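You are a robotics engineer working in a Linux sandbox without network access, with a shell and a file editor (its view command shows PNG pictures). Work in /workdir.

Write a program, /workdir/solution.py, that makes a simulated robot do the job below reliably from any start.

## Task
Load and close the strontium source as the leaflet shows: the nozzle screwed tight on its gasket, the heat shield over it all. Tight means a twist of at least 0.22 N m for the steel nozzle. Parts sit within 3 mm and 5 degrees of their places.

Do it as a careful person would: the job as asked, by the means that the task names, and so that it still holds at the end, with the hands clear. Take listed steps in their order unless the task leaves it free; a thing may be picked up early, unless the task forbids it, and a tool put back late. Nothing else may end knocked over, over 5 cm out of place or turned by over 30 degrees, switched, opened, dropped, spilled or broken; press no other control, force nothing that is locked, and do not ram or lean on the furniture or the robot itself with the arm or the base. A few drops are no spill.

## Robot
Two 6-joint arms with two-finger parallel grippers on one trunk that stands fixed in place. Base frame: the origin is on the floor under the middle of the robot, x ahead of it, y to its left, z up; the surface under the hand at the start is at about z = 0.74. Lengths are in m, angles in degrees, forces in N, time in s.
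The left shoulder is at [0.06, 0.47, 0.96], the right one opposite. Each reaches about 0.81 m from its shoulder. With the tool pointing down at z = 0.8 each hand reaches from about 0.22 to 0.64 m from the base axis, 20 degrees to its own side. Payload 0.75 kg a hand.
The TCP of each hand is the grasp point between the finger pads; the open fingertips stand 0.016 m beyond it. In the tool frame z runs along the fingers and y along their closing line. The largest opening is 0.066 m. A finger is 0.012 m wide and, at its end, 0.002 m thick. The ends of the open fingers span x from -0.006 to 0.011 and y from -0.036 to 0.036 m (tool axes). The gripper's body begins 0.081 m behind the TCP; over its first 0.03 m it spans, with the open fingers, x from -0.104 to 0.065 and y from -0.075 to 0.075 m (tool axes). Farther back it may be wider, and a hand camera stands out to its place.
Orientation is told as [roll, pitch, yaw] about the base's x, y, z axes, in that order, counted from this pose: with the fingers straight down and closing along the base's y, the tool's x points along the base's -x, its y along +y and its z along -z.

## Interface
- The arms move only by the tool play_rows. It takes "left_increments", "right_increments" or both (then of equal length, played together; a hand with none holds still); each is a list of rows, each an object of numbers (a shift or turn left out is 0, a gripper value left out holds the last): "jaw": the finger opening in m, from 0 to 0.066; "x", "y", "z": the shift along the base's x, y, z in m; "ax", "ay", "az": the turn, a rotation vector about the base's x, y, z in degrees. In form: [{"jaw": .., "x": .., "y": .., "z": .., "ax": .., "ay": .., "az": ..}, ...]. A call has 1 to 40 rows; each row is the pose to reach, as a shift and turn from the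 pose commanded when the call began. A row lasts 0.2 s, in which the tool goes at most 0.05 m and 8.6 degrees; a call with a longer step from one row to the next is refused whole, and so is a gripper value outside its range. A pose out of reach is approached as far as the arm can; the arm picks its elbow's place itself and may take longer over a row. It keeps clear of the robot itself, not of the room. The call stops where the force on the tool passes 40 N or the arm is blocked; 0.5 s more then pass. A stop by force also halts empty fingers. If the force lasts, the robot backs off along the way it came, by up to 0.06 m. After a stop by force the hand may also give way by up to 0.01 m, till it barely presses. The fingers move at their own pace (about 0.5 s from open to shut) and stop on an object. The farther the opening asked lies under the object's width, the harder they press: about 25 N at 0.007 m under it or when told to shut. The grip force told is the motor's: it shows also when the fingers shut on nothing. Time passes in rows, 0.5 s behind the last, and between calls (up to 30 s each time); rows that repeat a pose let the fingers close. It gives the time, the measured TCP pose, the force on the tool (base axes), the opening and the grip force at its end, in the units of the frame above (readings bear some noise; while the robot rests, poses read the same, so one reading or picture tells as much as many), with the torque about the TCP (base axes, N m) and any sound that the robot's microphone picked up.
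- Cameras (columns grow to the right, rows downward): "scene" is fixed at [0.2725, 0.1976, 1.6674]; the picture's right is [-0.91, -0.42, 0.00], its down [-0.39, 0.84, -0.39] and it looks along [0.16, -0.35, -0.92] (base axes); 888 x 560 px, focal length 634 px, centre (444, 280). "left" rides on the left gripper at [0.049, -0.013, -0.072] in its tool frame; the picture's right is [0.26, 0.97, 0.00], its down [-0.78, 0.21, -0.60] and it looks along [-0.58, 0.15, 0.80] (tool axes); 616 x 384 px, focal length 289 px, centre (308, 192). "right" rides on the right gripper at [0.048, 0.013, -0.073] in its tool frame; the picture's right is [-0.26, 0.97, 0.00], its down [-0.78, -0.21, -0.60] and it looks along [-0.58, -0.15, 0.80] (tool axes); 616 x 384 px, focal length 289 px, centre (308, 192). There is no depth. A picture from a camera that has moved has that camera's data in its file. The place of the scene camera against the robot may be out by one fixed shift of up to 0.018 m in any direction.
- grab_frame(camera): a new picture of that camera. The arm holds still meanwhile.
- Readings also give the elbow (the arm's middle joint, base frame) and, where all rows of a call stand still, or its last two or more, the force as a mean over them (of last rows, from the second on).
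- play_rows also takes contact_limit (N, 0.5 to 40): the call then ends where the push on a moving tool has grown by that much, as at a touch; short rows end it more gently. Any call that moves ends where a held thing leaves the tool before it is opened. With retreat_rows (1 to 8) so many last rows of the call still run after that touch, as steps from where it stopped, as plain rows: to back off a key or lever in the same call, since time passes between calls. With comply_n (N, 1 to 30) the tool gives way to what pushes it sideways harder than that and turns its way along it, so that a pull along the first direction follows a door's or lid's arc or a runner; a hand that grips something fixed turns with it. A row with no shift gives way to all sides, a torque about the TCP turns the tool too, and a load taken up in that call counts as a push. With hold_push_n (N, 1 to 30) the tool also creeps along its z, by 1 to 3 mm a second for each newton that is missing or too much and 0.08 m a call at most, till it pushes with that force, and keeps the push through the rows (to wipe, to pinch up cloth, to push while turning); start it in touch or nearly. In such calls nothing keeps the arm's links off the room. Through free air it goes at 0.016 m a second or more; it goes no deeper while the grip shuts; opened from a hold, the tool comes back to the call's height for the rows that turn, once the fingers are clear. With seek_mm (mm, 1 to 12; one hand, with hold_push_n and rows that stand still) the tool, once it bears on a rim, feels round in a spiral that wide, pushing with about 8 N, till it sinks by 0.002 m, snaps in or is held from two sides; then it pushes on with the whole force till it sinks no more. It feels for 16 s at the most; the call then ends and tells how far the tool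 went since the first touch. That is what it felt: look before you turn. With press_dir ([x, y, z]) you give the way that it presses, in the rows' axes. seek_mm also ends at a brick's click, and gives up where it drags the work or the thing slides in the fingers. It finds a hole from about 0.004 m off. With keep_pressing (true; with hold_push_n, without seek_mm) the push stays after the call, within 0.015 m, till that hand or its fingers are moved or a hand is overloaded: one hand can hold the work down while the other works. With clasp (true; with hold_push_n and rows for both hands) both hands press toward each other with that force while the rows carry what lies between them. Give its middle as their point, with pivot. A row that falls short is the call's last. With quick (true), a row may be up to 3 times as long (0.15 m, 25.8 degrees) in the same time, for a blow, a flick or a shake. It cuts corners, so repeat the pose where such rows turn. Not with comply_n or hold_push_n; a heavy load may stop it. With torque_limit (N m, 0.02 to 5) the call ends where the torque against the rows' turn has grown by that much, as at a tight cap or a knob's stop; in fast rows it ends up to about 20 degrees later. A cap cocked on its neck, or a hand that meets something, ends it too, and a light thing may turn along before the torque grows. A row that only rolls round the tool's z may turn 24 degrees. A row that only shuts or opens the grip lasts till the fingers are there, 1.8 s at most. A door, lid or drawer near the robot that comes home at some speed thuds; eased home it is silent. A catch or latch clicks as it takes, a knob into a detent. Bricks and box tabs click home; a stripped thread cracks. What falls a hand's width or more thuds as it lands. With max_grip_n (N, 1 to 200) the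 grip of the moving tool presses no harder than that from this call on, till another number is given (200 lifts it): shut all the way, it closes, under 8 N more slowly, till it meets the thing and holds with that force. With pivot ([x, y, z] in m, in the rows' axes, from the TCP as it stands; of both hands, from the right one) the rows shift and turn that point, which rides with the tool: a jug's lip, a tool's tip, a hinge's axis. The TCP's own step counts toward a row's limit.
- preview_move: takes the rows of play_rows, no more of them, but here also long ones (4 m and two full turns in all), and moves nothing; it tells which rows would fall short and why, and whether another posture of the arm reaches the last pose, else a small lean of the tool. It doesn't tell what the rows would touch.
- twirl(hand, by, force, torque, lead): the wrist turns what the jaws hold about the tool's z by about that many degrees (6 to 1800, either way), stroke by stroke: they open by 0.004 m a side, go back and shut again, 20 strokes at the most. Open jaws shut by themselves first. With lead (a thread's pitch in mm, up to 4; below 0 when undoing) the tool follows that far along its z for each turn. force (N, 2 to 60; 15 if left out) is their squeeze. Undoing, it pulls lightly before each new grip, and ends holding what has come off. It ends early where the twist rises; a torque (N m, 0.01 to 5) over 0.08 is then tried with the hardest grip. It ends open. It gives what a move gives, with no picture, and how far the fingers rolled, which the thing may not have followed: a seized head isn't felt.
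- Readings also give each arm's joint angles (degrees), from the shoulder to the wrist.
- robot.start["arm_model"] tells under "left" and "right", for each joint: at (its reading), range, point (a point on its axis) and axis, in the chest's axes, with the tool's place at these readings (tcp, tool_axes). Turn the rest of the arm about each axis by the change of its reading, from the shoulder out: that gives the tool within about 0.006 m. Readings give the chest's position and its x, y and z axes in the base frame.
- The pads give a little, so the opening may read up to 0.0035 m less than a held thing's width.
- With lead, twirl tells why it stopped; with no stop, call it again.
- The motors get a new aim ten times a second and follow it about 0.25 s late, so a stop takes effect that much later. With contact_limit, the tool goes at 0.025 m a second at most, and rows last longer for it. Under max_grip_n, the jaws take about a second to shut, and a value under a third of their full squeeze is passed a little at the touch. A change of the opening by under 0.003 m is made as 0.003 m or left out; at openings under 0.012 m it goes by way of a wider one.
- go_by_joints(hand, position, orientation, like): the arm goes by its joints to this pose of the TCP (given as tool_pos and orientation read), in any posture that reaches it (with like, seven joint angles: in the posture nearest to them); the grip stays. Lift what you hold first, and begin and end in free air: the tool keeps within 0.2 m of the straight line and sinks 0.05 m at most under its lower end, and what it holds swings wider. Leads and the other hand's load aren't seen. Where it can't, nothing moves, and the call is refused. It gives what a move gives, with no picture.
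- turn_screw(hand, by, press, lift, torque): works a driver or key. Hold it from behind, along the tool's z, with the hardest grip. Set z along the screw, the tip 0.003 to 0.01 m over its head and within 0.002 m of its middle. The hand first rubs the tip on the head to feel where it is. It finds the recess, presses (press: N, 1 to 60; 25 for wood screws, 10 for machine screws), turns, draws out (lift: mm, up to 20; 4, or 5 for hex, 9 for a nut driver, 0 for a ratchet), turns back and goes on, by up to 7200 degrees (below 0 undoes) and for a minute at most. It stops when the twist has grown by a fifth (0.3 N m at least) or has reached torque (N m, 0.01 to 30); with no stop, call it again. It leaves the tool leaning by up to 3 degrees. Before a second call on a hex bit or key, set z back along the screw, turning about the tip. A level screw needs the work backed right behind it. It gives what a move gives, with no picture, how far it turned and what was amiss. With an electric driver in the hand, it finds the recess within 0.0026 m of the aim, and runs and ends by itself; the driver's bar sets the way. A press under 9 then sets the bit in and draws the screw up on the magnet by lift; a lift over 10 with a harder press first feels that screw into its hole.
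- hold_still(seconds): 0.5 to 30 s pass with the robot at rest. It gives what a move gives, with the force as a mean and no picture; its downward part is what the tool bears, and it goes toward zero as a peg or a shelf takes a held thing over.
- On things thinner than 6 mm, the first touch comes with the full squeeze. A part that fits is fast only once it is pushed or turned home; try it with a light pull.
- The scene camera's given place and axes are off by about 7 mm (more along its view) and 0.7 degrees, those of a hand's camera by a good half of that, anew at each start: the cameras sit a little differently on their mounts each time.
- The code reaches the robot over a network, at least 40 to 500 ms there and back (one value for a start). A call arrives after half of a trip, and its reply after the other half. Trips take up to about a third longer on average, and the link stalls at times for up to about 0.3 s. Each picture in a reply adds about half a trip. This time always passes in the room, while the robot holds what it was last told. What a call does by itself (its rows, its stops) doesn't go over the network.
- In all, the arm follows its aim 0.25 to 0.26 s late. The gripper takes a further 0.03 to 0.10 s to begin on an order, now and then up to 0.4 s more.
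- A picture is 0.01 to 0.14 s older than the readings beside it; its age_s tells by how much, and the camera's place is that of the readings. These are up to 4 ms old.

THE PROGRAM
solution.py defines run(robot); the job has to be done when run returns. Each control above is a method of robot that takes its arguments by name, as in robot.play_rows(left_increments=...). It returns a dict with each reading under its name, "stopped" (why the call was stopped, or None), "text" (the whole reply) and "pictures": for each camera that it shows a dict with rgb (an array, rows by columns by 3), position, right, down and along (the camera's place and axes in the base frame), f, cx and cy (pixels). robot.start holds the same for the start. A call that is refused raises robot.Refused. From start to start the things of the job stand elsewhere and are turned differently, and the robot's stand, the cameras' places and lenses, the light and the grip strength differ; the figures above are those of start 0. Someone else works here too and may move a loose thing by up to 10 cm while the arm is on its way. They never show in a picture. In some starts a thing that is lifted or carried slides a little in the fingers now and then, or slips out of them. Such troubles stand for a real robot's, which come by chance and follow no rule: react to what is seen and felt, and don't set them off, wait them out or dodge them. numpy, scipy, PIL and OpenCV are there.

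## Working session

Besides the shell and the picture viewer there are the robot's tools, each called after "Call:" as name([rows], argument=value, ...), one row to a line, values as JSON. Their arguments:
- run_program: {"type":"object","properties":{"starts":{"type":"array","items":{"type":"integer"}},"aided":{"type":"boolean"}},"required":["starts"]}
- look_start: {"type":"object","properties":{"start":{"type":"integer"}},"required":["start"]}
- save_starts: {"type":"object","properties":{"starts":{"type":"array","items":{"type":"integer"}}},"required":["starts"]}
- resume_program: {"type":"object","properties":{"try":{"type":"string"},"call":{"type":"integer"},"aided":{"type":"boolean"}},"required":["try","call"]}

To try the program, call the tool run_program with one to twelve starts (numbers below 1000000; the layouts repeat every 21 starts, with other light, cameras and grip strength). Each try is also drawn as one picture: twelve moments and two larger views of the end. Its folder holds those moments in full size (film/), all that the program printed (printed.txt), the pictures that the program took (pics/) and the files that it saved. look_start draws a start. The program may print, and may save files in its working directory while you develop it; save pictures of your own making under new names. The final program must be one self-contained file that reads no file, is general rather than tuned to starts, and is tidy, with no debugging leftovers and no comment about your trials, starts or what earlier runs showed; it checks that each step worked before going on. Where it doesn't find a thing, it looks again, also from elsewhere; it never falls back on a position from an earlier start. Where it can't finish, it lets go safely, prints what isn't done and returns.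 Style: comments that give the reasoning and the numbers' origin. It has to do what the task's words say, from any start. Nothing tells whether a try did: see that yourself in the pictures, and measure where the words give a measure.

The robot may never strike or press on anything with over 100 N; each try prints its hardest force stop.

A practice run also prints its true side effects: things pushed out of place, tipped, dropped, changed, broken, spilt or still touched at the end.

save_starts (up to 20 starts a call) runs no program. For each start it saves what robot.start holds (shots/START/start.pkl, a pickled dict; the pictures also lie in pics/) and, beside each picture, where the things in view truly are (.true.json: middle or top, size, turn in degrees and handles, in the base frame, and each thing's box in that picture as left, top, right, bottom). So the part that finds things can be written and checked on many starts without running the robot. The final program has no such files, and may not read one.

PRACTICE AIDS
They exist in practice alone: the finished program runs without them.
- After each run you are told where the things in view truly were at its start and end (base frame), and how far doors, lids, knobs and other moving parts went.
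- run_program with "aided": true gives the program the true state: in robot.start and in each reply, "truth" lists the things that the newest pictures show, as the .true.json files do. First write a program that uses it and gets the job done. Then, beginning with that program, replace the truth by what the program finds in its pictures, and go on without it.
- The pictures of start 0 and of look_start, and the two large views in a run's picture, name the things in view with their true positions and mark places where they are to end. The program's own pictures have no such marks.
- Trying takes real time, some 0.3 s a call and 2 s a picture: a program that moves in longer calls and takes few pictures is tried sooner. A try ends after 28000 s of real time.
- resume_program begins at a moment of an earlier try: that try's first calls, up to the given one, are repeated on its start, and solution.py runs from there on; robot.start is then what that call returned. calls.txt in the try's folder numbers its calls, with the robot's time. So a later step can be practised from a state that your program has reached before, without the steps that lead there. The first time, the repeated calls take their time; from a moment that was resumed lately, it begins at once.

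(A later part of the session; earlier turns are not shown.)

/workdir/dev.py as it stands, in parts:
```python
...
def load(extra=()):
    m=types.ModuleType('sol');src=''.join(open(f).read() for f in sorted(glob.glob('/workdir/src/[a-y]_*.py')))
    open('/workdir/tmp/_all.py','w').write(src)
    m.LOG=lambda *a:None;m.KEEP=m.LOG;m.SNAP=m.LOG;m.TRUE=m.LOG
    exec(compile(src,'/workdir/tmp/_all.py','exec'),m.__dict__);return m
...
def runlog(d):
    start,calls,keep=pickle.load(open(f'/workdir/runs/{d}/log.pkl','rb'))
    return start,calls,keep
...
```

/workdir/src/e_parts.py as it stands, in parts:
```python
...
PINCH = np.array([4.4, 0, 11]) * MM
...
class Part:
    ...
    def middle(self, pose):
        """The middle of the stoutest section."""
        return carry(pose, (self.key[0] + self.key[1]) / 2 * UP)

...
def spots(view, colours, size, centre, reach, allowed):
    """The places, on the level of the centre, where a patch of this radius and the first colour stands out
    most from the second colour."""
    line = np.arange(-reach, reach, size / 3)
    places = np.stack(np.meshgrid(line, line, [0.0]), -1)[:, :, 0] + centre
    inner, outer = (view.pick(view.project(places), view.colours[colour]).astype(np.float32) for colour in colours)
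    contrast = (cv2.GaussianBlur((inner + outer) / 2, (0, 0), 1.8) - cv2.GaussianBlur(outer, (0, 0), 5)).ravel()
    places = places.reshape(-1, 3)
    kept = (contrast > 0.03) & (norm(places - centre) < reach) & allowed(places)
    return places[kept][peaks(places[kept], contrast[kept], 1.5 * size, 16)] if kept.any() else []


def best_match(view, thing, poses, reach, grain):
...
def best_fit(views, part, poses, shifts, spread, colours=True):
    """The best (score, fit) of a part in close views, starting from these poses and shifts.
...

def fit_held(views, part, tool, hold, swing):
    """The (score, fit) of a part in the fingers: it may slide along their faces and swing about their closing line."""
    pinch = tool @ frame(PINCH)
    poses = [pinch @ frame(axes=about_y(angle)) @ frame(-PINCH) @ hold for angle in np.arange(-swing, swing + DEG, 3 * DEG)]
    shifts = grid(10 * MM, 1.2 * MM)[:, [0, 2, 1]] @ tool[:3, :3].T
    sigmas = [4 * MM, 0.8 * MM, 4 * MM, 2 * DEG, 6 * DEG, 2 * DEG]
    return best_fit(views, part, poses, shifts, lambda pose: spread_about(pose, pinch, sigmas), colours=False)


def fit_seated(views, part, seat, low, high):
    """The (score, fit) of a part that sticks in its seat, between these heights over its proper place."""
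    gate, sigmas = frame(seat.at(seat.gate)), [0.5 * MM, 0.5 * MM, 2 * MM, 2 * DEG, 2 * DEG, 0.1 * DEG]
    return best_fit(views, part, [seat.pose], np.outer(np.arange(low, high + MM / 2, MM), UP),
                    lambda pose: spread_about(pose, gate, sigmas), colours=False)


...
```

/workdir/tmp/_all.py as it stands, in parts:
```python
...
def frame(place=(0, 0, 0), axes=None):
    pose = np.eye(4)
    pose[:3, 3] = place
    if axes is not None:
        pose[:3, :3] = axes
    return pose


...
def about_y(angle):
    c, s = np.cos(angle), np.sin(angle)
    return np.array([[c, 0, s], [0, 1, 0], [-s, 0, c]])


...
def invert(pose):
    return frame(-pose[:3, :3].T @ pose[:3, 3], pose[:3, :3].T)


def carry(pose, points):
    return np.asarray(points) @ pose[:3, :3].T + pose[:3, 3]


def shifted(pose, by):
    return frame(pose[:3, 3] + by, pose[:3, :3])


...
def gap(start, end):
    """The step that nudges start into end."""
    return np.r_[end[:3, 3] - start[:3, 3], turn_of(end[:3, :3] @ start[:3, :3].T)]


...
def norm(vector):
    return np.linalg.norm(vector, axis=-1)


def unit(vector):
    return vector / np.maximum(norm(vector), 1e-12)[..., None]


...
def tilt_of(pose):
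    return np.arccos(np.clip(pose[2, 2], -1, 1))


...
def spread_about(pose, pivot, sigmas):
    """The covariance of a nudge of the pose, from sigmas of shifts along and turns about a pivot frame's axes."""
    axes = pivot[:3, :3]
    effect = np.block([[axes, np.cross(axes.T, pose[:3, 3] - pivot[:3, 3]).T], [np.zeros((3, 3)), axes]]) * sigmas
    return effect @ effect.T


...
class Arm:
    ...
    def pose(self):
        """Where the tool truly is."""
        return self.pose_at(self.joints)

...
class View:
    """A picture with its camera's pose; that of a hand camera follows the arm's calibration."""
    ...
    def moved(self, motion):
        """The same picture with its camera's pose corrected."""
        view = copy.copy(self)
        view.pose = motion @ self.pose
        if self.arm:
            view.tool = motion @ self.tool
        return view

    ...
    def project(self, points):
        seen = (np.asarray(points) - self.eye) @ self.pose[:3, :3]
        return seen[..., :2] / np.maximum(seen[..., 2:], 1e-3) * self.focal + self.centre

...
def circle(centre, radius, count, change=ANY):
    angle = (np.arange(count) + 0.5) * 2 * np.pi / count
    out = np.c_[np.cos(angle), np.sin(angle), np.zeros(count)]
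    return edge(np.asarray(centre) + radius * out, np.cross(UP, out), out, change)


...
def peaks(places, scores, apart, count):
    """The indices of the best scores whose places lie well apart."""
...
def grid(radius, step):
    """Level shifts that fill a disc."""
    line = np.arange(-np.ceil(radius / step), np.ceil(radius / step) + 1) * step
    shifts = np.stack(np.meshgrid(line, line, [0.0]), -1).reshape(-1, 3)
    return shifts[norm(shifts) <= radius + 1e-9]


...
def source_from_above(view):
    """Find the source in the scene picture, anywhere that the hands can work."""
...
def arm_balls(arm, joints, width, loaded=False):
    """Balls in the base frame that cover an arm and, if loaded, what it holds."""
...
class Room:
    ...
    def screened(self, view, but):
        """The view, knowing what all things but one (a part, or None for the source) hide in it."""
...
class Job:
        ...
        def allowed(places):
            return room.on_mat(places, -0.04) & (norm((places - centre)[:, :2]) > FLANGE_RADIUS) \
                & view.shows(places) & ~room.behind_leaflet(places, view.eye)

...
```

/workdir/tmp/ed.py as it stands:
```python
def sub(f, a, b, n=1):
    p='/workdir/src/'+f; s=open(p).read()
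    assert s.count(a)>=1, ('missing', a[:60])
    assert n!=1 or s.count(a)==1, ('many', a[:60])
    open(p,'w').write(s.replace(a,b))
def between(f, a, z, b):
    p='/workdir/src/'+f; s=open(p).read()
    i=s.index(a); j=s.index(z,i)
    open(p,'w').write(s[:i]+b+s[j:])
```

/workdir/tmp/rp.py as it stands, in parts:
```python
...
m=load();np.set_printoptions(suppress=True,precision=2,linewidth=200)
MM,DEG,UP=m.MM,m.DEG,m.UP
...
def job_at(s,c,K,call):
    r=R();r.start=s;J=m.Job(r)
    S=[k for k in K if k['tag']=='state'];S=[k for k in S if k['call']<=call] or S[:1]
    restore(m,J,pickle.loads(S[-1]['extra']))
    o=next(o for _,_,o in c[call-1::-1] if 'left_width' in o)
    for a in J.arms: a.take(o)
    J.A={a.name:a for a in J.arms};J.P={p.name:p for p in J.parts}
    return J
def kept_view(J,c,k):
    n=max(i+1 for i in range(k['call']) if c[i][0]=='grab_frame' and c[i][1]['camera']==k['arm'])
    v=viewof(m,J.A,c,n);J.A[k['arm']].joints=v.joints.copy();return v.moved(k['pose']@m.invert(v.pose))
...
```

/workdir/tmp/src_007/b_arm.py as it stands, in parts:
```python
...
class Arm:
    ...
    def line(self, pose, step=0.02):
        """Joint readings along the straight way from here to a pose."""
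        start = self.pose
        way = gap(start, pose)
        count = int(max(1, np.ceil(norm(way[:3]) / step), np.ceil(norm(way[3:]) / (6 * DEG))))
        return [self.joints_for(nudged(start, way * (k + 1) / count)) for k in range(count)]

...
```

View /workdir/tmp/a.png

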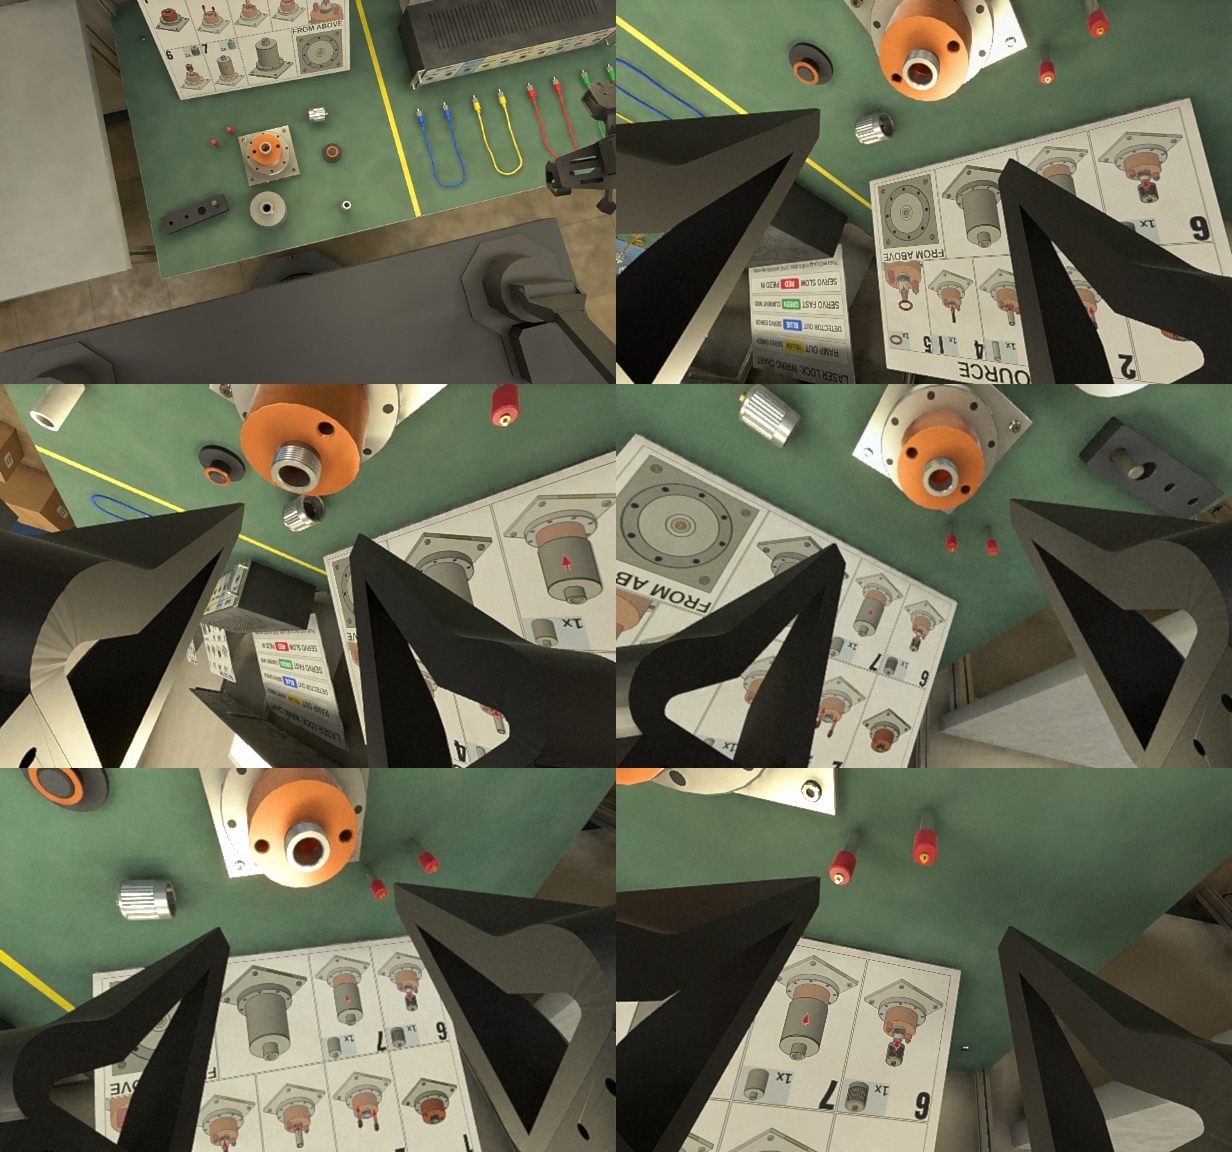

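```bash
cd /workdir/tmp; cat > t_v.py <<'E'
from rp import *
ims=[]
for i in (19,17,37,12,3,8):
    s=pickle.load(open(f'/workdir/shots/{i}/start.pkl','rb'));v=m.View(s['pictures']['scene'])
    T=json.load(open(f'/workdir/shots/{i}/pics/000_scene.true.json'))
    src,_=m.source_from_above(v);y=src[1,3]
    im=np.ascontiguousarray(s['pictures']['scene']['rgb'][...,::-1])
    for z,col in((.74,(0,0,255)),(.84,(255,0,0))):
        for dy in(.3,.35,.4,.45):
            q=v.project(np.array([[x,y+dy,z] for x in np.arange(.25,.9,.05)]))
            for p in q: cv2.circle(im,tuple(np.round(p).astype(int)),2,col,-1)
    print(i,v.eye,src[:3,3]);ims.append(im[:,:444])
cv2.imwrite('a.png',np.vstack([np.hstack(ims[i:i+3]) for i in(0,3)]))
E
python3 t_v.py
```

```text
Traceback (most recent call last):
  File "/workdir/tmp/t_v.py", line 5, in <module>
    T=json.load(open(f'/workdir/shots/{i}/pics/000_scene.true.json'))
      ^^^^
NameError: name 'json' is not defined. Did you forget to import 'json'?
```

View /workdir/tmp/a.png

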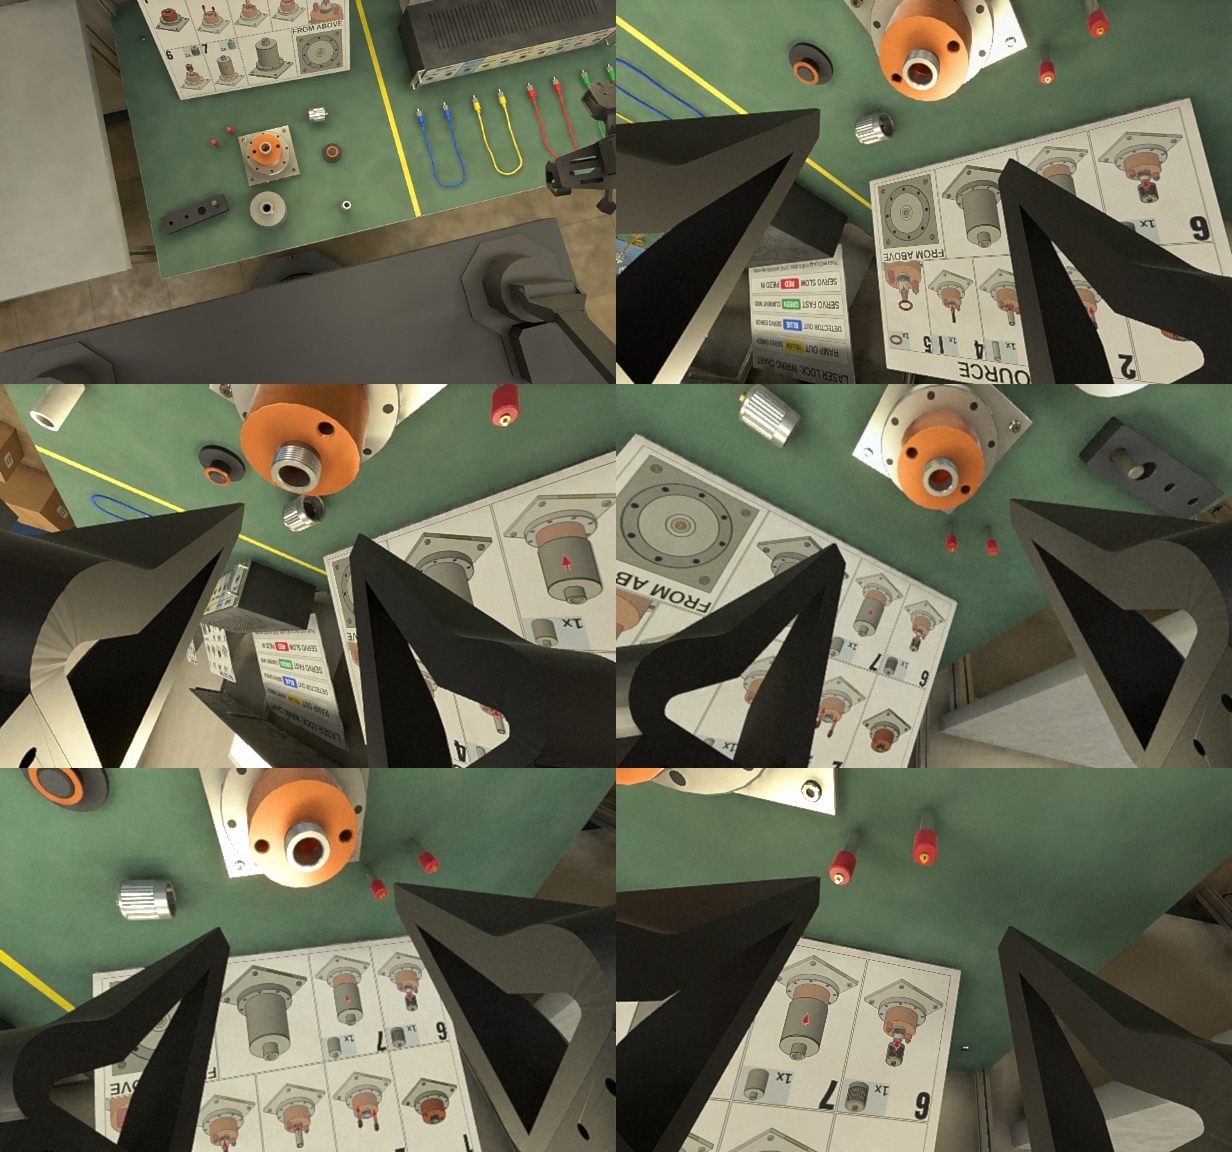

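```bash
cd /workdir/tmp; sed -i '/json.load/d' t_v.py; python3 t_v.py
```

```text
19 [ 0.25 -0.07  1.73] [ 0.49 -0.03  0.81]
17 [ 0.05 -0.18  2.06] [ 0.47 -0.02  0.81]
37 [0.19 0.15 1.74] [0.47 0.05 0.81]
12 [ 0.02 -0.05  1.69] [0.47 0.06 0.81]
3 [ 0.27 -0.28  1.72] [ 0.47 -0.04  0.81]
8 [ 0.26 -0.05  1.79] [ 0.47 -0.1   0.81]
```

View /workdir/tmp/a.png

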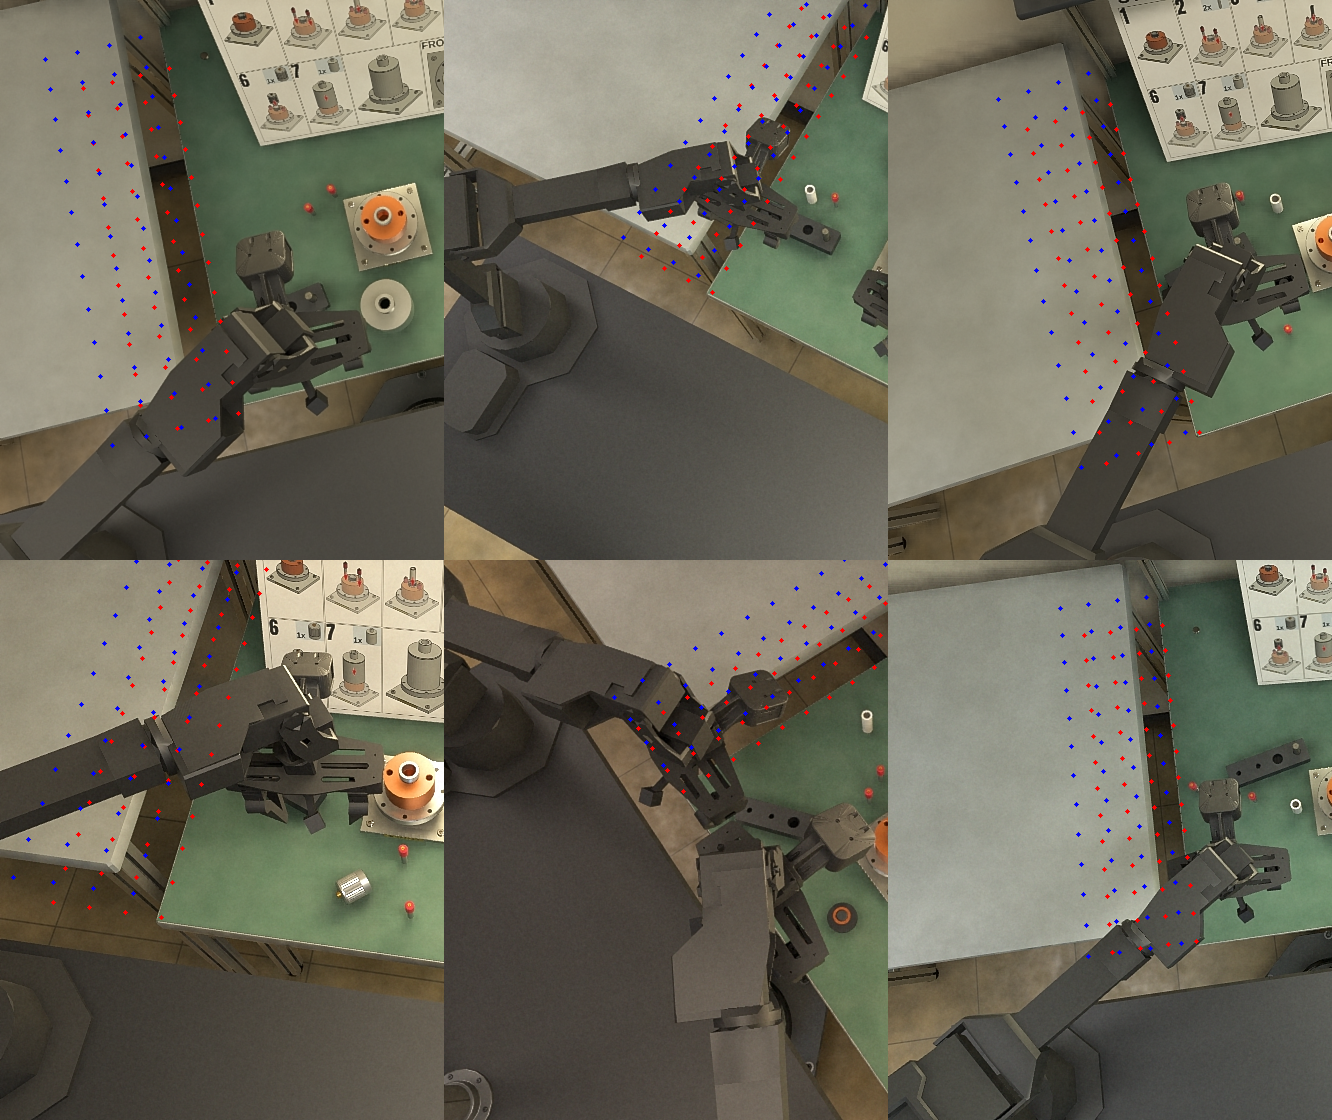

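```bash
cd /workdir/tmp; cat > t_v.py <<'E'
from rp import *
from scipy.optimize import least_squares
V={}
for i in (19,17,37,12,8):
    s=pickle.load(open(f'/workdir/shots/{i}/start.pkl','rb'));v=m.View(s['pictures']['scene']);V[i]=(v,m.source_from_above(v)[0][:3,3]*[1,1,0])
obs=[(17,0,(246,253)),(12,0,(113,308)),(19,0,(183,391)),(37,1,(174,42)),(8,1,(234,3))]
f=lambda x:np.concatenate([V[i][0].project(V[i][1]+[x[k],x[2],x[3]])-p for i,k,p in obs])
r=least_squares(f,[-.2,.4,.35,.8]);print(r.x.round(3).tolist(),r.fun)
s,c,K=runlog('015_start19');J=job_at(s,c,K,63);a=J.A['left'];B=m.arm_balls(a,a.joints,.012)
B=B[B[:,1]+B[:,3]>J.room.source[1,3]+.33];print(np.c_[B[:,1]-J.room.source[1,3],B[:,2]-B[:,3],B[:,3]].round(3).tolist())
E
python3 t_v.py
```

```text
[-0.191, 0.451, 0.334, 0.84] [ 1.34 -2.82 -0.07 -0.41  3.06  2.49 -2.96  1.91  0.83 -1.18]
[[0.312, 0.846, 0.021], [0.322, 0.894, 0.026], [0.317, 0.893, 0.026], [0.312, 0.893, 0.026], [0.307, 0.893, 0.026], [0.344, 0.876, 0.026], [0.339, 0.876, 0.026], [0.334, 0.876, 0.026], [0.33, 0.876, 0.026], [0.357, 0.842, 0.022], [0.354, 0.842, 0.022], [0.352, 0.903, 0.042], [0.385, 0.946, 0.042], [0.453, 1.125, 0.045], [0.44, 1.089, 0.045], [0.427, 1.054, 0.045], [0.414, 1.018, 0.045], [0.401, 0.983, 0.045]]
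```

```bash
cd /workdir; for s in 1 5 8 9 12 15 17 20 35 37; do echo "=========== $s"; grep -n "TROUBLE\|STOP\|== \|put down" runs/015_start$s/log.txt | grep -v STOP | cut -c1-110 | sed 's/^[0-9]*://; s/the commanded.*//' | head -17 | tr '\n' '|'; echo; done; echo; awk '/== gasket/{f=1} /== nozzle/{f=0} f' runs/015_start5/log.txt | grep -v "route\|  over \|visit\|anchor" | cut -c1-165 | sed -n 8,40p
```

```text
=========== 1
[31] == first heater|[82] == second heater|[120] == crucible|[175] == slug|[218] == gasket|[262] == nozzle|[279] TROUBLE the nozzle cannot be made out in the fingers|[286] TROUBLE the nozzle cannot be made out in the fingers|[293] TROUBLE the nozzle cannot be made out in the fingers|[296]    put down [ 0.509  -0.2107  0.7575] tilt 90|[457] TROUBLE the nozzle has shifted in the fingers|[465] TROUBLE the nozzle cannot be made out in the fingers|[472] TROUBLE the nozzle cannot be made out in the fingers|[475]    put down [ 0.509  -0.2107  0.7575] tilt 90|[494] TROUBLE the right arm was stopped: stopped in row 6 (right hand): the held thing left the tool; the |[559] == tighten right lean 13|[791] == shield|
=========== 5
[31] == first heater|[70] == second heater|[109] == crucible|[149] == slug|[187] == gasket|[223] TROUBLE the gasket has shifted in the fingers|[227]    put down [ 0.3305 -0.1476  0.7532] tilt 90|[285] == nozzle|[298] TROUBLE the right arm was stopped: stopped in row 6 (right hand): the held thing left the tool; the |[367] == tighten right lean 0|[610] == shield|[623] TROUBLE the right arm was stopped: stopped in row 5 (right hand): the held thing left the tool; the |
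=========== 8
[31] == first heater|[74] == second heater|[115] == crucible|[161] == slug|[217] == gasket|[265] == nozzle|[316] == tighten right lean 0|[566] == shield|
=========== 9
[31] == first heater|[65] == second heater|[117] == crucible|[165] == slug|[210] == gasket|[299] TROUBLE the gasket is not to be found|[305] == nozzle|[356] == tighten left lean 0|[585] == shield|
=========== 12
[31] == first heater|[80] == second heater|[134] == crucible|[198] == slug|[253] == gasket|[295] == nozzle|[307] TROUBLE the left arm was stopped: stopped in row 1 (left hand): the arm was blocked (hand on somethi|[323] TROUBLE the left arm was stopped: stopped in row 12 (left hand): the force on the tool passed its li|[330] TROUBLE the left arm was stopped: stopped in row 12 (left hand): the force on the tool passed its li|[348] TROUBLE the left arm was stopped: stopped in row 10 (left hand): the force on the tool passed its li|[370] TROUBLE the fingers have missed the nozzle|[416] TROUBLE the left arm was stopped: stopped in row 13 (left hand): the force on the tool passed its li|[487] TROUBLE the nozzle is not to be found|[551] TROUBLE the nozzle is not to be found|
=========== 15
[31] == first heater|[99] == second heater|[151] == crucible|[191] == slug|[242] == gasket|[283] == nozzle|[329] == tighten left lean 1|[590] == shield|
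=========== 17
[31] == first heater|[69] == second heater|[107] == crucible|[148] == slug|[191] == gasket|[233] == nozzle|[245] TROUBLE the fingers have missed the nozzle|[297] TROUBLE the right arm was stopped: stopped in row 3 (right hand): the arm was blocked; |[311] TROUBLE the right arm was stopped: stopped in row 14 (right hand): the arm was blocked; the commande|[333] TROUBLE the right arm was stopped: stopped in row 17 (right hand): the arm was blocked (hand on some|[408] TROUBLE the nozzle is not to be found|[483] TROUBLE the nozzle is not to be found|[550] TROUBLE the nozzle is not to be found|[628] TROUBLE the nozzle is not to be found|
=========== 20
[31] == first heater|[83] == second heater|[126] == crucible|[180] == slug|[219] == gasket|[265] == nozzle|[322] == tighten left lean 5|[559] == shield|
=========== 35
[31] == first heater|[90] == second heater|[132] == crucible|[189] == slug|[234] == gasket|[281] TROUBLE the gasket has shifted in the fingers|[324] == nozzle|[337] TROUBLE the fingers have missed the nozzle|[409] TROUBLE the nozzle is not to be found|[490] TROUBLE the nozzle is not to be found|[579] TROUBLE the nozzle is not to be found|[645] TROUBLE the nozzle is not to be found|[721] TROUBLE the nozzle is not to be found|[798] TROUBLE the nozzle is not to be found|[861] TROUBLE the nozzle is not to be found|
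=========== 37
[31] == first heater|[71] == second heater|[121] == crucible|[168] == slug|[220] == gasket|[258] == nozzle|[272] TROUBLE the left arm was stopped: stopped in row 5 (left hand): the held thing left the tool; the co|[298] TROUBLE no hand can take the nozzle where it is|[311] TROUBLE no hand can take the nozzle where it is|[328] TROUBLE no hand can take the nozzle where it is|[345] TROUBLE no hand can take the nozzle where it is|[358] TROUBLE no hand can take the nozzle where it is|[371] TROUBLE no hand can take the nozzle where it is|[416] TROUBLE the nozzle is not to be found|

[194]      truth c [0.383, -0.229, 0.759] z [0.758, 0.76] tilt 0 yaw -66.0 minus fit [-1.6  2.1  0.2]
[196]    at grasp [ 0.7 -1.5 -0. ] [-0.1  0.2 -0.3]
[197]    gripped 0.0252 32.7
[203]    held score 0.51 share 0.67 n 123 moved [-0.77  0.01 -2.09] [ 1.3 -1.5 -0.2] force [-13.8 -13.4  -1.3]
[203]      truth c [0.475, -0.083, 0.884] z [0.882, 0.885] tilt 1 yaw -28.0 minus fit [-1.9  1.4 -0.3]
[206]    held score 0.55 share 0.77 n 98 moved [0.28 0.02 0.22] [-0.8  0.2  0.1] force [2.1 2.2 4.3]
[206]      truth c [0.475, -0.085, 0.849] z [0.847, 0.85] tilt 1 yaw -27.0 minus fit [-1.4  2.5 -0.6]
[220]    held score 0.43 share 0.54 n 28 moved [-7.44 -1.17  5.64] [  1.1 -76.    0.5] force [-10.3  -8.    1.6]
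[220]      truth c [0.474, -0.085, 0.837] z [0.835, 0.838] tilt 2 yaw -28.0 minus fit [-7.2 -1.9  5.4]
[220]    off [5.17 4.36] depth 9.6 tilt 75.2
[223]    held score 0.41 share 0.49 n 82 moved [-2.69  0.54  5.02] [ -0.5 -11.5  -1.6] force [-0.6 -1.3 -7.6]
[223]      truth c [0.473, -0.086, 0.85] z [0.848, 0.851] tilt 2 yaw -28.0 minus fit [-8.9 -4.4 10.2]
[223] TROUBLE the gasket has shifted in the fingers
[227]    put down [ 0.3305 -0.1476  0.7532] tilt 90
[235]    survey gasket [ 324. -155.  740.] tilt 0 score 0.67
[235]    plan gasket right 0 cost 7.3
[237]    sight gasket score 0.68 share 0.65 [-2.1 -0.9  0.2]
[237]      truth c [0.32, -0.153, 0.741] z [0.74, 0.742] tilt 0 yaw -23.0 minus fit [-2.   2.6 -0.1]
[237]    plan gasket right 0 cost 7.0
[239]    sight gasket score 0.86 share 0.85 [-0.4 -0.4  0.9]
[239]      both score 0.75 share 0.72 [ 321.6 -155.8  740.8]
[239]      truth c [0.32, -0.153, 0.741] z [0.74, 0.742] tilt 0 yaw -23.0 minus fit [-1.6  2.8 -0.6]
[241]    at grasp [ 0.7  0.6 -3.2] [-0.1  0.4 -0.5]
[242]    at grasp [ 0.6  0.4 -3.1] [-0.   0.2 -0.5]
[243]    at grasp [ 0.6  0.3 -3.1] [ 0.1  0.1 -0.5]
[244]    gripped 0.0255 33.0
[250]    held score 0.49 share 0.54 n 143 moved [-0.04 -0.05  4.67] [-2.2  9.6  0.2] force [-14.8 -14.2  -1. ]
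[250]      truth c [0.475, -0.086, 0.87] z [0.869, 0.871] tilt 0 yaw -30.0 minus fit [-1.7  2.3  1.7]
[254]    held score 0.57 share 0.69 n 137 moved [-0.46 -0.09 -1.93] [  1.8 -11.4  -0.2] force [14.9 13.2 -0.3]
[254]      truth c [0.479, -0.081, 0.883] z [0.879, 0.887] tilt 11 yaw -31.0 minus fit [-1.5  1.8 -0.5]
[258]    held score 0.57 share 0.65 n 147 moved [-0.99 -0.13  1.64] [ 0.4 -3.9  0. ] force [-14.4 -13.2  -2.1]
[258]      truth c [0.474, -0.085, 0.875] z [0.874, 0.877] tilt 2 yaw 22.0 minus fit [-2.6  0.7  0.9]
[261]    held score 0.59 share 0.76 n 121 moved [ 0.29  0.21 -0.56] [-0.8  4.  -0.1] force [3.8 3.1 4.2]
```

```bash
cd /workdir/tmp; cat mk_held.py b_held.py ed.py; ls -la *.pkl; sed -n 1,40p ../dev.py
```

```text
from rp import *
D=[]
for d in RUNS:
    if not d.startswith(tuple(sys.argv[1:])): continue
    s,c,K=runlog(d);H=[k for k in K if k['tag']=='held']
    for k1,k2 in zip(H[::2],H[1::2]):
        J=job_at(s,c,K,k2['call']);p=J.P[k2['extra'][0]];T=truths(c,k2['call'],p);arm=J.A[k2['arm']]
        if not T: continue
        off=world_off(J);v=kept_view(J,c,k2);pinch=m.carry(arm.pose,m.PINCH)
        t=min(T,key=lambda t:round(m.norm(np.array(t['centre'])-off-pinch),2))
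        D.append(dict(run=d,k=(k1,k2),centre=np.array(t['centre'])-off,tilt=t['tilt'],fit=k2['extra'][1],tool=arm.pose,name=p.name))
pickle.dump(D,open('held.pkl','wb'));print(len(D))
from rp import *
D=pickle.load(open('held.pkl','rb'));rng=np.random.default_rng(int(sys.argv[1]));amp=float(sys.argv[2]);cur=None;res={}
part=int(sys.argv[3]) if len(sys.argv)>3 else None
def err(p,P,x): return m.norm(m.carry(P,p.length/2*UP)-x['centre'])/MM,abs(m.tilt_of(P)/DEG-x['tilt'])
good={}
for i,x in enumerate(D):
    if part is not None and hash(x['run'][-1].encode()[0]//2)%2!=part: continue
    if cur!=x['run']: cur=x['run'];s,c,K=runlog(cur)
    J=job_at(s,c,K,x['k'][1]['call']);p=J.P[x['name']];arm=J.A[x['k'][1]['arm']];p.pose=None
    V=[kept_view(J,c,k) for k in x['k']]
    e0=err(p,x['fit'],x)
    if e0[0]<3 and e0[1]<4: hold=m.invert(arm.pose)@x['fit']
    else: hold=m.invert(arm.pose)@m.frame(x['centre']-p.length/2*UP)
    if x['tilt']>30: continue
    n=rng.uniform(-1,1,3)*amp
    hold=m.frame([n[0]*6*MM,0,n[1]*6*MM])@m.frame(m.PINCH,m.about_y(n[2]*15*DEG))@m.frame(-m.PINCH)@hold
    arm.part,arm.hold=p,hold;V=[J.room.screened(v,p) for v in V];t0=time.time()
    sc,f=m.fit_held(V,p,arm.pose,hold);e=err(p,f.pose,x);bad=e[0]>2.5 or e[1]>3
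    res.setdefault(p.name.split()[-1],[]).append((bad,e[0],e[1],sc,f.share,time.time()-t0))
    if bad: print('BAD',cur,x['k'][1]['call'],p.name,'err %.1f %.1f (was %.1f %.1f) true tilt %d score %.2f share %.2f n %d'%(*e,*e0,x['tilt'],sc,f.share,f.count),flush=True)
for k,r in res.items():
    r=np.array(r,float);g=r[r[:,0]==0];print(k,len(r),'bad',int(r[:,0].sum()),'err %.2f tilt %.2f'%tuple(g[:,1:3].mean(0)),'score min %.2f share min %.2f med %.2f'%(g[:,3].min(),g[:,4].min(),np.median(g[:,4])),'%.1fs'%r[:,5].mean())
def sub(f, a, b, n=1):
    p='/workdir/src/'+f; s=open(p).read()
    assert s.count(a)>=1, ('missing', a[:60])
    assert n!=1 or s.count(a)==1, ('many', a[:60])
    open(p,'w').write(s.replace(a,b))
def between(f, a, z, b):
    p='/workdir/src/'+f; s=open(p).read()
    i=s.index(a); j=s.index(z,i)
    open(p,'w').write(s[:i]+b+s[j:])
-rw-r--r-- 1 agent agent 31517024 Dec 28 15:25 ba.pkl
-rw-r--r-- 1 agent agent     2788 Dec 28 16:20 cal005.pkl
-rw-r--r-- 1 agent agent      779 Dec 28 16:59 cal18.pkl
-rw-r--r-- 1 agent agent      585 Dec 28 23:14 ch.pkl
-rw-r--r-- 1 agent agent    17059 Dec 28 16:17 fing2.pkl
-rw-r--r-- 1 agent agent    22842 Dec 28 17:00 grav.pkl
-rw-r--r-- 1 agent agent   148981 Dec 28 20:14 held.pkl
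-rw-r--r-- 1 agent agent 32554697 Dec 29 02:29 log.pkl
import sys,glob,pickle,types
def load(extra=()):
    m=types.ModuleType('sol');src=''.join(open(f).read() for f in sorted(glob.glob('/workdir/src/[a-y]_*.py')))
    open('/workdir/tmp/_all.py','w').write(src)
    m.LOG=lambda *a:None;m.KEEP=m.LOG;m.SNAP=m.LOG;m.TRUE=m.LOG
    exec(compile(src,'/workdir/tmp/_all.py','exec'),m.__dict__);return m
import cv2,numpy as np
def runlog(d):
    start,calls,keep=pickle.load(open(f'/workdir/runs/{d}/log.pkl','rb'))
    return start,calls,keep
def picture(calls,n):
    p=dict(next(iter(calls[n-1][2]['pictures'].values())));p['rgb']=cv2.imdecode(p['rgb'],1);return p
def sheet(ims,cols,path='/workdir/tmp/a.png'):
    ims=list(ims)
    while len(ims)%cols: ims.append(np.zeros_like(ims[0]))
    cv2.imwrite(path,np.vstack([np.hstack(ims[k:k+cols]) for k in range(0,len(ims),cols)]))
class _R: pass
def fakearms(m,start):
    r=_R();r.start=start;return {n:m.Arm(r,n) for n in m.SIDE}
def viewof(m,A,calls,n):
    """view of call n (1-based count as in KEEP)"""
    cam=calls[n-1][1]['camera'];p=picture(calls,n)
    if cam not in A: return m.View(p)
    A[cam].width=next(o[cam+'_width'] for _,_,o in calls[n-1::-1] if cam+'_width' in o)
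    return m.View(p,A[cam])
def overlay(m,v,items,box=None,zoom=2,mask=False,gamma=1.):
    """items: (shape,pose) ; box=(cx,cy,w,h)"""
    im=(np.clip(v.rgb[...,::-1]/255,0,1)**gamma*255).astype(np.uint8)
    if mask: im[(v.fingers>0)&(cv2.erode(v.fingers,np.ones((3,3),np.uint8))==0)]=(255,0,255)
    cx,cy,w,h=box or (im.shape[1]/2,im.shape[0]/2,im.shape[1],im.shape[0]);x0,y0=int(cx-w/2),int(cy-h/2)
    z=cv2.warpAffine(im,np.array([[zoom,0,(.5-x0)*zoom-.5],[0,zoom,(.5-y0)*zoom-.5]],float),(int(w*zoom),int(h*zoom)),flags=cv2.INTER_CUBIC)
    for k,(sh,P) in enumerate(items):
        for p in m.outline(v,sh,P)[1]: cv2.circle(z,tuple(np.round((p+.5-[x0,y0])*zoom-.5).astype(int).tolist()),1,[(255,255,0),(0,255,255),(255,0,255)][k%3],-1)
    return z
```

```bash
cd /workdir/tmp; cp -r ../src src_015; cat > e1.py <<'E'
from ed import *
# memory
sub('e_parts.py','''    places = places.reshape(-1, 3)
    kept = (contrast > 0.03) & (norm(places - centre) < reach) & allowed(places)
    return places[kept][peaks(places[kept], contrast[kept], 1.5 * size, 16)] if kept.any() else []
''','''    places = places.reshape(-1, 3)
    kept = np.flatnonzero((contrast > 0.03) & (norm(places - centre) < reach))
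    kept = [index for batch in np.array_split(kept, len(kept) // 5000 + 1) for index in batch[allowed(places[batch])]]
    return places[kept][peaks(places[kept], contrast[kept], 1.5 * size, 16)] if kept else []
''')
between('e_parts.py','def fit_held(','def fit_seated(','''def fit_held(views, part, hold, swing):
    """The (score, fit) of a part in the hand whose camera took the last view.

    Midway between the fingers, it may slide along their faces and swing about their closing line.
    """
    tool = views[-1].tool
    pinch, hold = tool @ frame(PINCH), shifted(hold, carry(hold, part.grip_height * UP) * [0, -1, 0])
    poses = [pinch @ frame(axes=about_y(angle)) @ frame(-PINCH) @ hold for angle in np.arange(-swing, swing + DEG, 3 * DEG)]
    shifts = grid(10 * MM, 1.2 * MM)[:, [0, 2, 1]] @ tool[:3, :3].T
    sigmas = [4 * MM, 0.8 * MM, 4 * MM, 2 * DEG, 6 * DEG, 2 * DEG]
    return best_fit(views, part, poses, shifts, lambda pose: spread_about(pose, pinch, sigmas), colours=False)


def fit_held_apart(side, own, part, hold, swing):
    """Like fit_held, for two views that may disagree by millimetres: each finds the part, which then lines them up."""
    mine = fit_held([own], part, hold, swing)[1].pose
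    sigmas = [3 * MM, 3 * MM, 1 * MM] + [1.5 * DEG] * 3
    seen = best_fit([side], part, [mine], grid(7 * MM, 0.7 * MM) @ side.pose[:3, :3].T,
                    lambda pose: spread_about(pose, frame(part.middle(pose), side.pose[:3, :3]), sigmas), colours=False)[1]
    lined_up = own.moved(frame(part.middle(seen.pose) - part.middle(mine)))
    return fit_held([side, lined_up], part, invert(own.tool) @ mine, 9 * DEG)


''')
E
python3 e1.py; sed -i 's/^RUNS=.*/RUNS=sorted(f.split("\/")[-2] for f in glob.glob("\/workdir\/runs\/0[1-9]*\/log.pkl") if "016_" not in f)/' rp.py; python3 mk_held.py 01; cat > b_held.py <<'E'
from rp import *
D=pickle.load(open('held.pkl','rb'));rng=np.random.default_rng(0);half=int(sys.argv[1]);cur=None;out=[]
def err(p,P,x): return m.norm(m.carry(P,p.length/2*UP)-x['centre'])/MM,abs(m.tilt_of(P)/DEG-x['tilt'])
runs=sorted({x['run'] for x in D})[half::2]
for i,x in enumerate(D):
    if x['run'] not in runs or x['tilt']>30: continue
    if cur!=x['run']: cur=x['run'];s,c,K=runlog(cur)
    J=job_at(s,c,K,x['k'][1]['call']);p=J.P[x['name']];arm=J.A[x['k'][1]['arm']];p.pose=None
    V=[kept_view(J,c,k) for k in x['k']];lined=m.norm(m.gap(V[1].tool,arm.pose))>1e-6
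    e0=err(p,x['fit'],x)
    if e0[0]<3 and e0[1]<4: hold=m.invert(arm.pose)@x['fit']
    else: hold=m.invert(arm.pose)@m.frame(x['centre']-p.length/2*UP)
    n=rng.uniform(-1,1,3)*.6
    hold=m.frame([n[0]*6*MM,0,n[1]*6*MM])@m.frame(m.PINCH,m.about_y(n[2]*15*DEG))@m.frame(-m.PINCH)@hold
    arm.part,arm.hold=p,hold;V=[J.room.screened(v,p) for v in V]
    W=V[1].moved(m.frame(m.unit(rng.normal(size=3))*3*MM));r=[]
    for f in(lambda:m.fit_held(V,p,hold,24*DEG),lambda:m.fit_held_apart(V[0],V[1],p,hold,24*DEG),lambda:m.fit_held_apart(V[0],V[1],p,hold,75*DEG),lambda:m.fit_held([V[0],W],p,hold,24*DEG),lambda:m.fit_held_apart(V[0],W,p,hold,24*DEG)):
        sc,F=f();r.append((sc,*err(p,F.pose,x),F.count))
    out.append((cur,x['k'][1]['call'],p.name.split()[-1],lined,np.array(r)))
pickle.dump(out,open('bh%d.pkl'%half,'wb'))
E
(OMP_NUM_THREADS=1 python3 b_held.py 0 & OMP_NUM_THREADS=1 python3 b_held.py 1; wait); cat > bh.py <<'E'
import pickle,numpy as np
np.set_printoptions(suppress=True,precision=2,linewidth=200)
O=pickle.load(open('bh0.pkl','rb'))+pickle.load(open('bh1.pkl','rb'))
for n in('heater','crucible','slug','gasket','nozzle','shield'):
  for l in(True,False):
    R=np.array([o[4] for o in O if o[2]==n and o[3]==l])
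    if len(R): bad=(R[...,1]>3)|(R[...,2]>3.5);print(n,l,len(R),'bad',bad.sum(0),'err',np.median(R[...,1],0),'score',np.median(R[...,0],0),'min',R[...,0].min(0))
for o in O:
    if ((o[4][:3,1]>3)|(o[4][:3,2]>3.5)).any(): print(*o[:4],o[4][:3].round(2).tolist())
E
python3 bh.py
```

```text
87
heater True 39 bad [ 0  3  8 15 11] err [1.04 0.98 1.14 2.69 2.  ] score [0.53 0.53 0.53 0.48 0.53] min [0.45 0.4  0.25 0.36 0.42]
heater False 7 bad [6 4 7 5 4] err [ 4.45  2.31 22.11  3.94  3.13] score [0.31 0.33 0.22 0.31 0.28] min [0.22 0.18 0.15 0.22 0.18]
crucible True 16 bad [0 7 7 5 3] err [1.45 2.49 2.49 2.31 2.43] score [0.6  0.6  0.6  0.49 0.59] min [0.49 0.51 0.51 0.43 0.5 ]
slug True 10 bad [0 7 7 5 7] err [1.24 4.13 4.13 3.13 5.08] score [0.54 0.61 0.61 0.49 0.61] min [0.48 0.51 0.51 0.43 0.5 ]
slug False 2 bad [0 0 0 0 1] err [0.94 1.88 1.88 2.13 6.  ] score [0.52 0.53 0.53 0.48 0.52] min [0.5  0.52 0.52 0.46 0.51]
gasket True 7 bad [1 4 4 3 3] err [1.37 4.53 4.53 2.48 1.94] score [0.5  0.5  0.5  0.49 0.49] min [0.42 0.45 0.45 0.4  0.41]
nozzle False 3 bad [0 0 0 0 0] err [1.14 0.97 0.97 1.69 1.12] score [0.5  0.52 0.52 0.51 0.56] min [0.49 0.48 0.48 0.4  0.52]
shield False 3 bad [0 0 0 2 0] err [1.81 2.6  2.6  3.23 2.76] score [0.55 0.59 0.59 0.45 0.59] min [0.53 0.58 0.58 0.38 0.58]
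010_start2 46 heater True [[0.55, 0.98, 0.73, 124.0], [0.53, 0.98, 0.34, 120.0], [0.33, 7.56, 32.18, 95.0]]
010_start2 91 heater True [[0.51, 1.24, 0.11, 130.0], [0.53, 0.97, 0.13, 130.0], [0.32, 14.58, 46.04, 94.0]]
010_start2 94 heater True [[0.5, 0.9, 0.44, 115.0], [0.47, 2.44, 7.48, 116.0], [0.47, 2.44, 7.48, 116.0]]
010_start2 144 crucible True [[0.6, 1.52, 0.93, 164.0], [0.62, 5.61, 0.64, 133.0], [0.62, 5.61, 0.64, 133.0]]
010_start2 147 crucible True [[0.6, 2.03, 0.46, 154.0], [0.58, 3.46, 0.14, 152.0], [0.58, 3.46, 0.14, 152.0]]
010_start2 170 crucible True [[0.57, 1.63, 0.35, 124.0], [0.56, 5.4, 0.66, 124.0], [0.56, 5.4, 0.66, 124.0]]
012_start7 164 crucible True [[0.6, 1.46, 0.41, 96.0], [0.51, 2.96, 5.03, 100.0], [0.51, 2.96, 5.03, 100.0]]
015_start19 45 heater False [[0.24, 3.41, 1.4, 126.0], [0.22, 25.87, 25.94, 100.0], [0.2, 22.92, 68.9, 81.0]]
015_start19 52 heater False [[0.31, 4.45, 0.71, 121.0], [0.35, 1.26, 2.63, 128.0], [0.22, 23.41, 70.12, 100.0]]
015_start19 59 heater False [[0.32, 3.86, 1.15, 132.0], [0.33, 1.04, 4.44, 122.0], [0.22, 14.13, 61.3, 99.0]]
015_start19 72 heater False [[0.31, 6.09, 0.1, 121.0], [0.18, 17.66, 17.14, 121.0], [0.2, 18.57, 59.25, 98.0]]
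015_start19 79 heater False [[0.22, 5.6, 1.56, 119.0], [0.21, 6.81, 17.32, 131.0], [0.23, 22.11, 59.23, 69.0]]
015_start19 86 heater False [[0.31, 5.51, 0.33, 119.0], [0.33, 2.31, 0.77, 125.0], [0.15, 22.36, 70.97, 99.0]]
010_start16 81 heater True [[0.45, 1.35, 0.01, 126.0], [0.46, 1.0, 0.33, 134.0], [0.33, 20.34, 46.32, 103.0]]
010_start16 133 crucible True [[0.53, 1.31, 0.07, 155.0], [0.57, 5.2, 0.03, 133.0], [0.57, 5.2, 0.03, 133.0]]
010_start16 164 crucible True [[0.49, 0.96, 0.34, 118.0], [0.62, 7.06, 0.07, 104.0], [0.62, 7.06, 0.07, 104.0]]
010_start16 185 slug True [[0.52, 1.07, 0.18, 137.0], [0.56, 3.49, 0.35, 123.0], [0.56, 3.49, 0.35, 123.0]]
010_start16 200 slug True [[0.52, 1.5, 0.54, 113.0], [0.64, 4.29, 0.73, 95.0], [0.64, 4.29, 0.73, 95.0]]
012_start3 43 heater False [[0.48, 1.39, 0.21, 121.0], [0.5, 1.18, 0.03, 121.0], [0.28, 17.45, 50.65, 94.0]]
012_start3 46 heater True [[0.46, 0.7, 0.27, 119.0], [0.48, 0.35, 0.34, 119.0], [0.25, 13.9, 52.94, 85.0]]
012_start3 49 heater True [[0.47, 1.39, 0.13, 124.0], [0.47, 0.73, 0.55, 134.0], [0.26, 20.5, 51.86, 93.0]]
012_start3 111 heater True [[0.49, 0.77, 0.54, 88.0], [0.4, 9.27, 7.04, 103.0], [0.4, 9.27, 7.04, 103.0]]
012_start3 137 crucible True [[0.57, 1.4, 0.49, 145.0], [0.6, 5.71, 0.36, 138.0], [0.6, 5.71, 0.36, 138.0]]
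012_start3 200 slug True [[0.51, 1.31, 0.5, 103.0], [0.57, 5.6, 0.1, 118.0], [0.57, 5.6, 0.1, 118.0]]
012_start3 224 gasket True [[0.49, 2.09, 0.74, 143.0], [0.5, 6.26, 0.6, 146.0], [0.5, 6.26, 0.6, 146.0]]
012_start3 230 gasket True [[0.42, 1.32, 0.52, 126.0], [0.45, 6.26, 1.55, 110.0], [0.45, 6.26, 1.55, 110.0]]
012_start3 249 gasket True [[0.5, 8.78, 5.25, 33.0], [0.62, 9.02, 5.02, 14.0], [0.62, 9.02, 5.02, 14.0]]
014_start11 122 heater True [[0.53, 0.88, 0.79, 89.0], [0.48, 5.0, 5.94, 99.0], [0.48, 5.0, 5.94, 99.0]]
014_start11 186 slug True [[0.57, 0.99, 0.33, 133.0], [0.62, 6.48, 0.36, 113.0], [0.62, 6.48, 0.36, 113.0]]
014_start11 189 slug True [[0.56, 1.16, 0.57, 140.0], [0.66, 5.96, 0.59, 112.0], [0.66, 5.96, 0.59, 112.0]]
014_start11 192 slug True [[0.56, 1.41, 0.35, 139.0], [0.65, 6.48, 0.42, 113.0], [0.65, 6.48, 0.42, 113.0]]
014_start11 216 slug True [[0.54, 1.04, 0.52, 117.0], [0.61, 3.97, 0.8, 99.0], [0.61, 3.97, 0.8, 99.0]]
014_start11 241 gasket True [[0.58, 1.01, 0.28, 137.0], [0.48, 4.53, 3.78, 147.0], [0.48, 4.53, 3.78, 147.0]]
```

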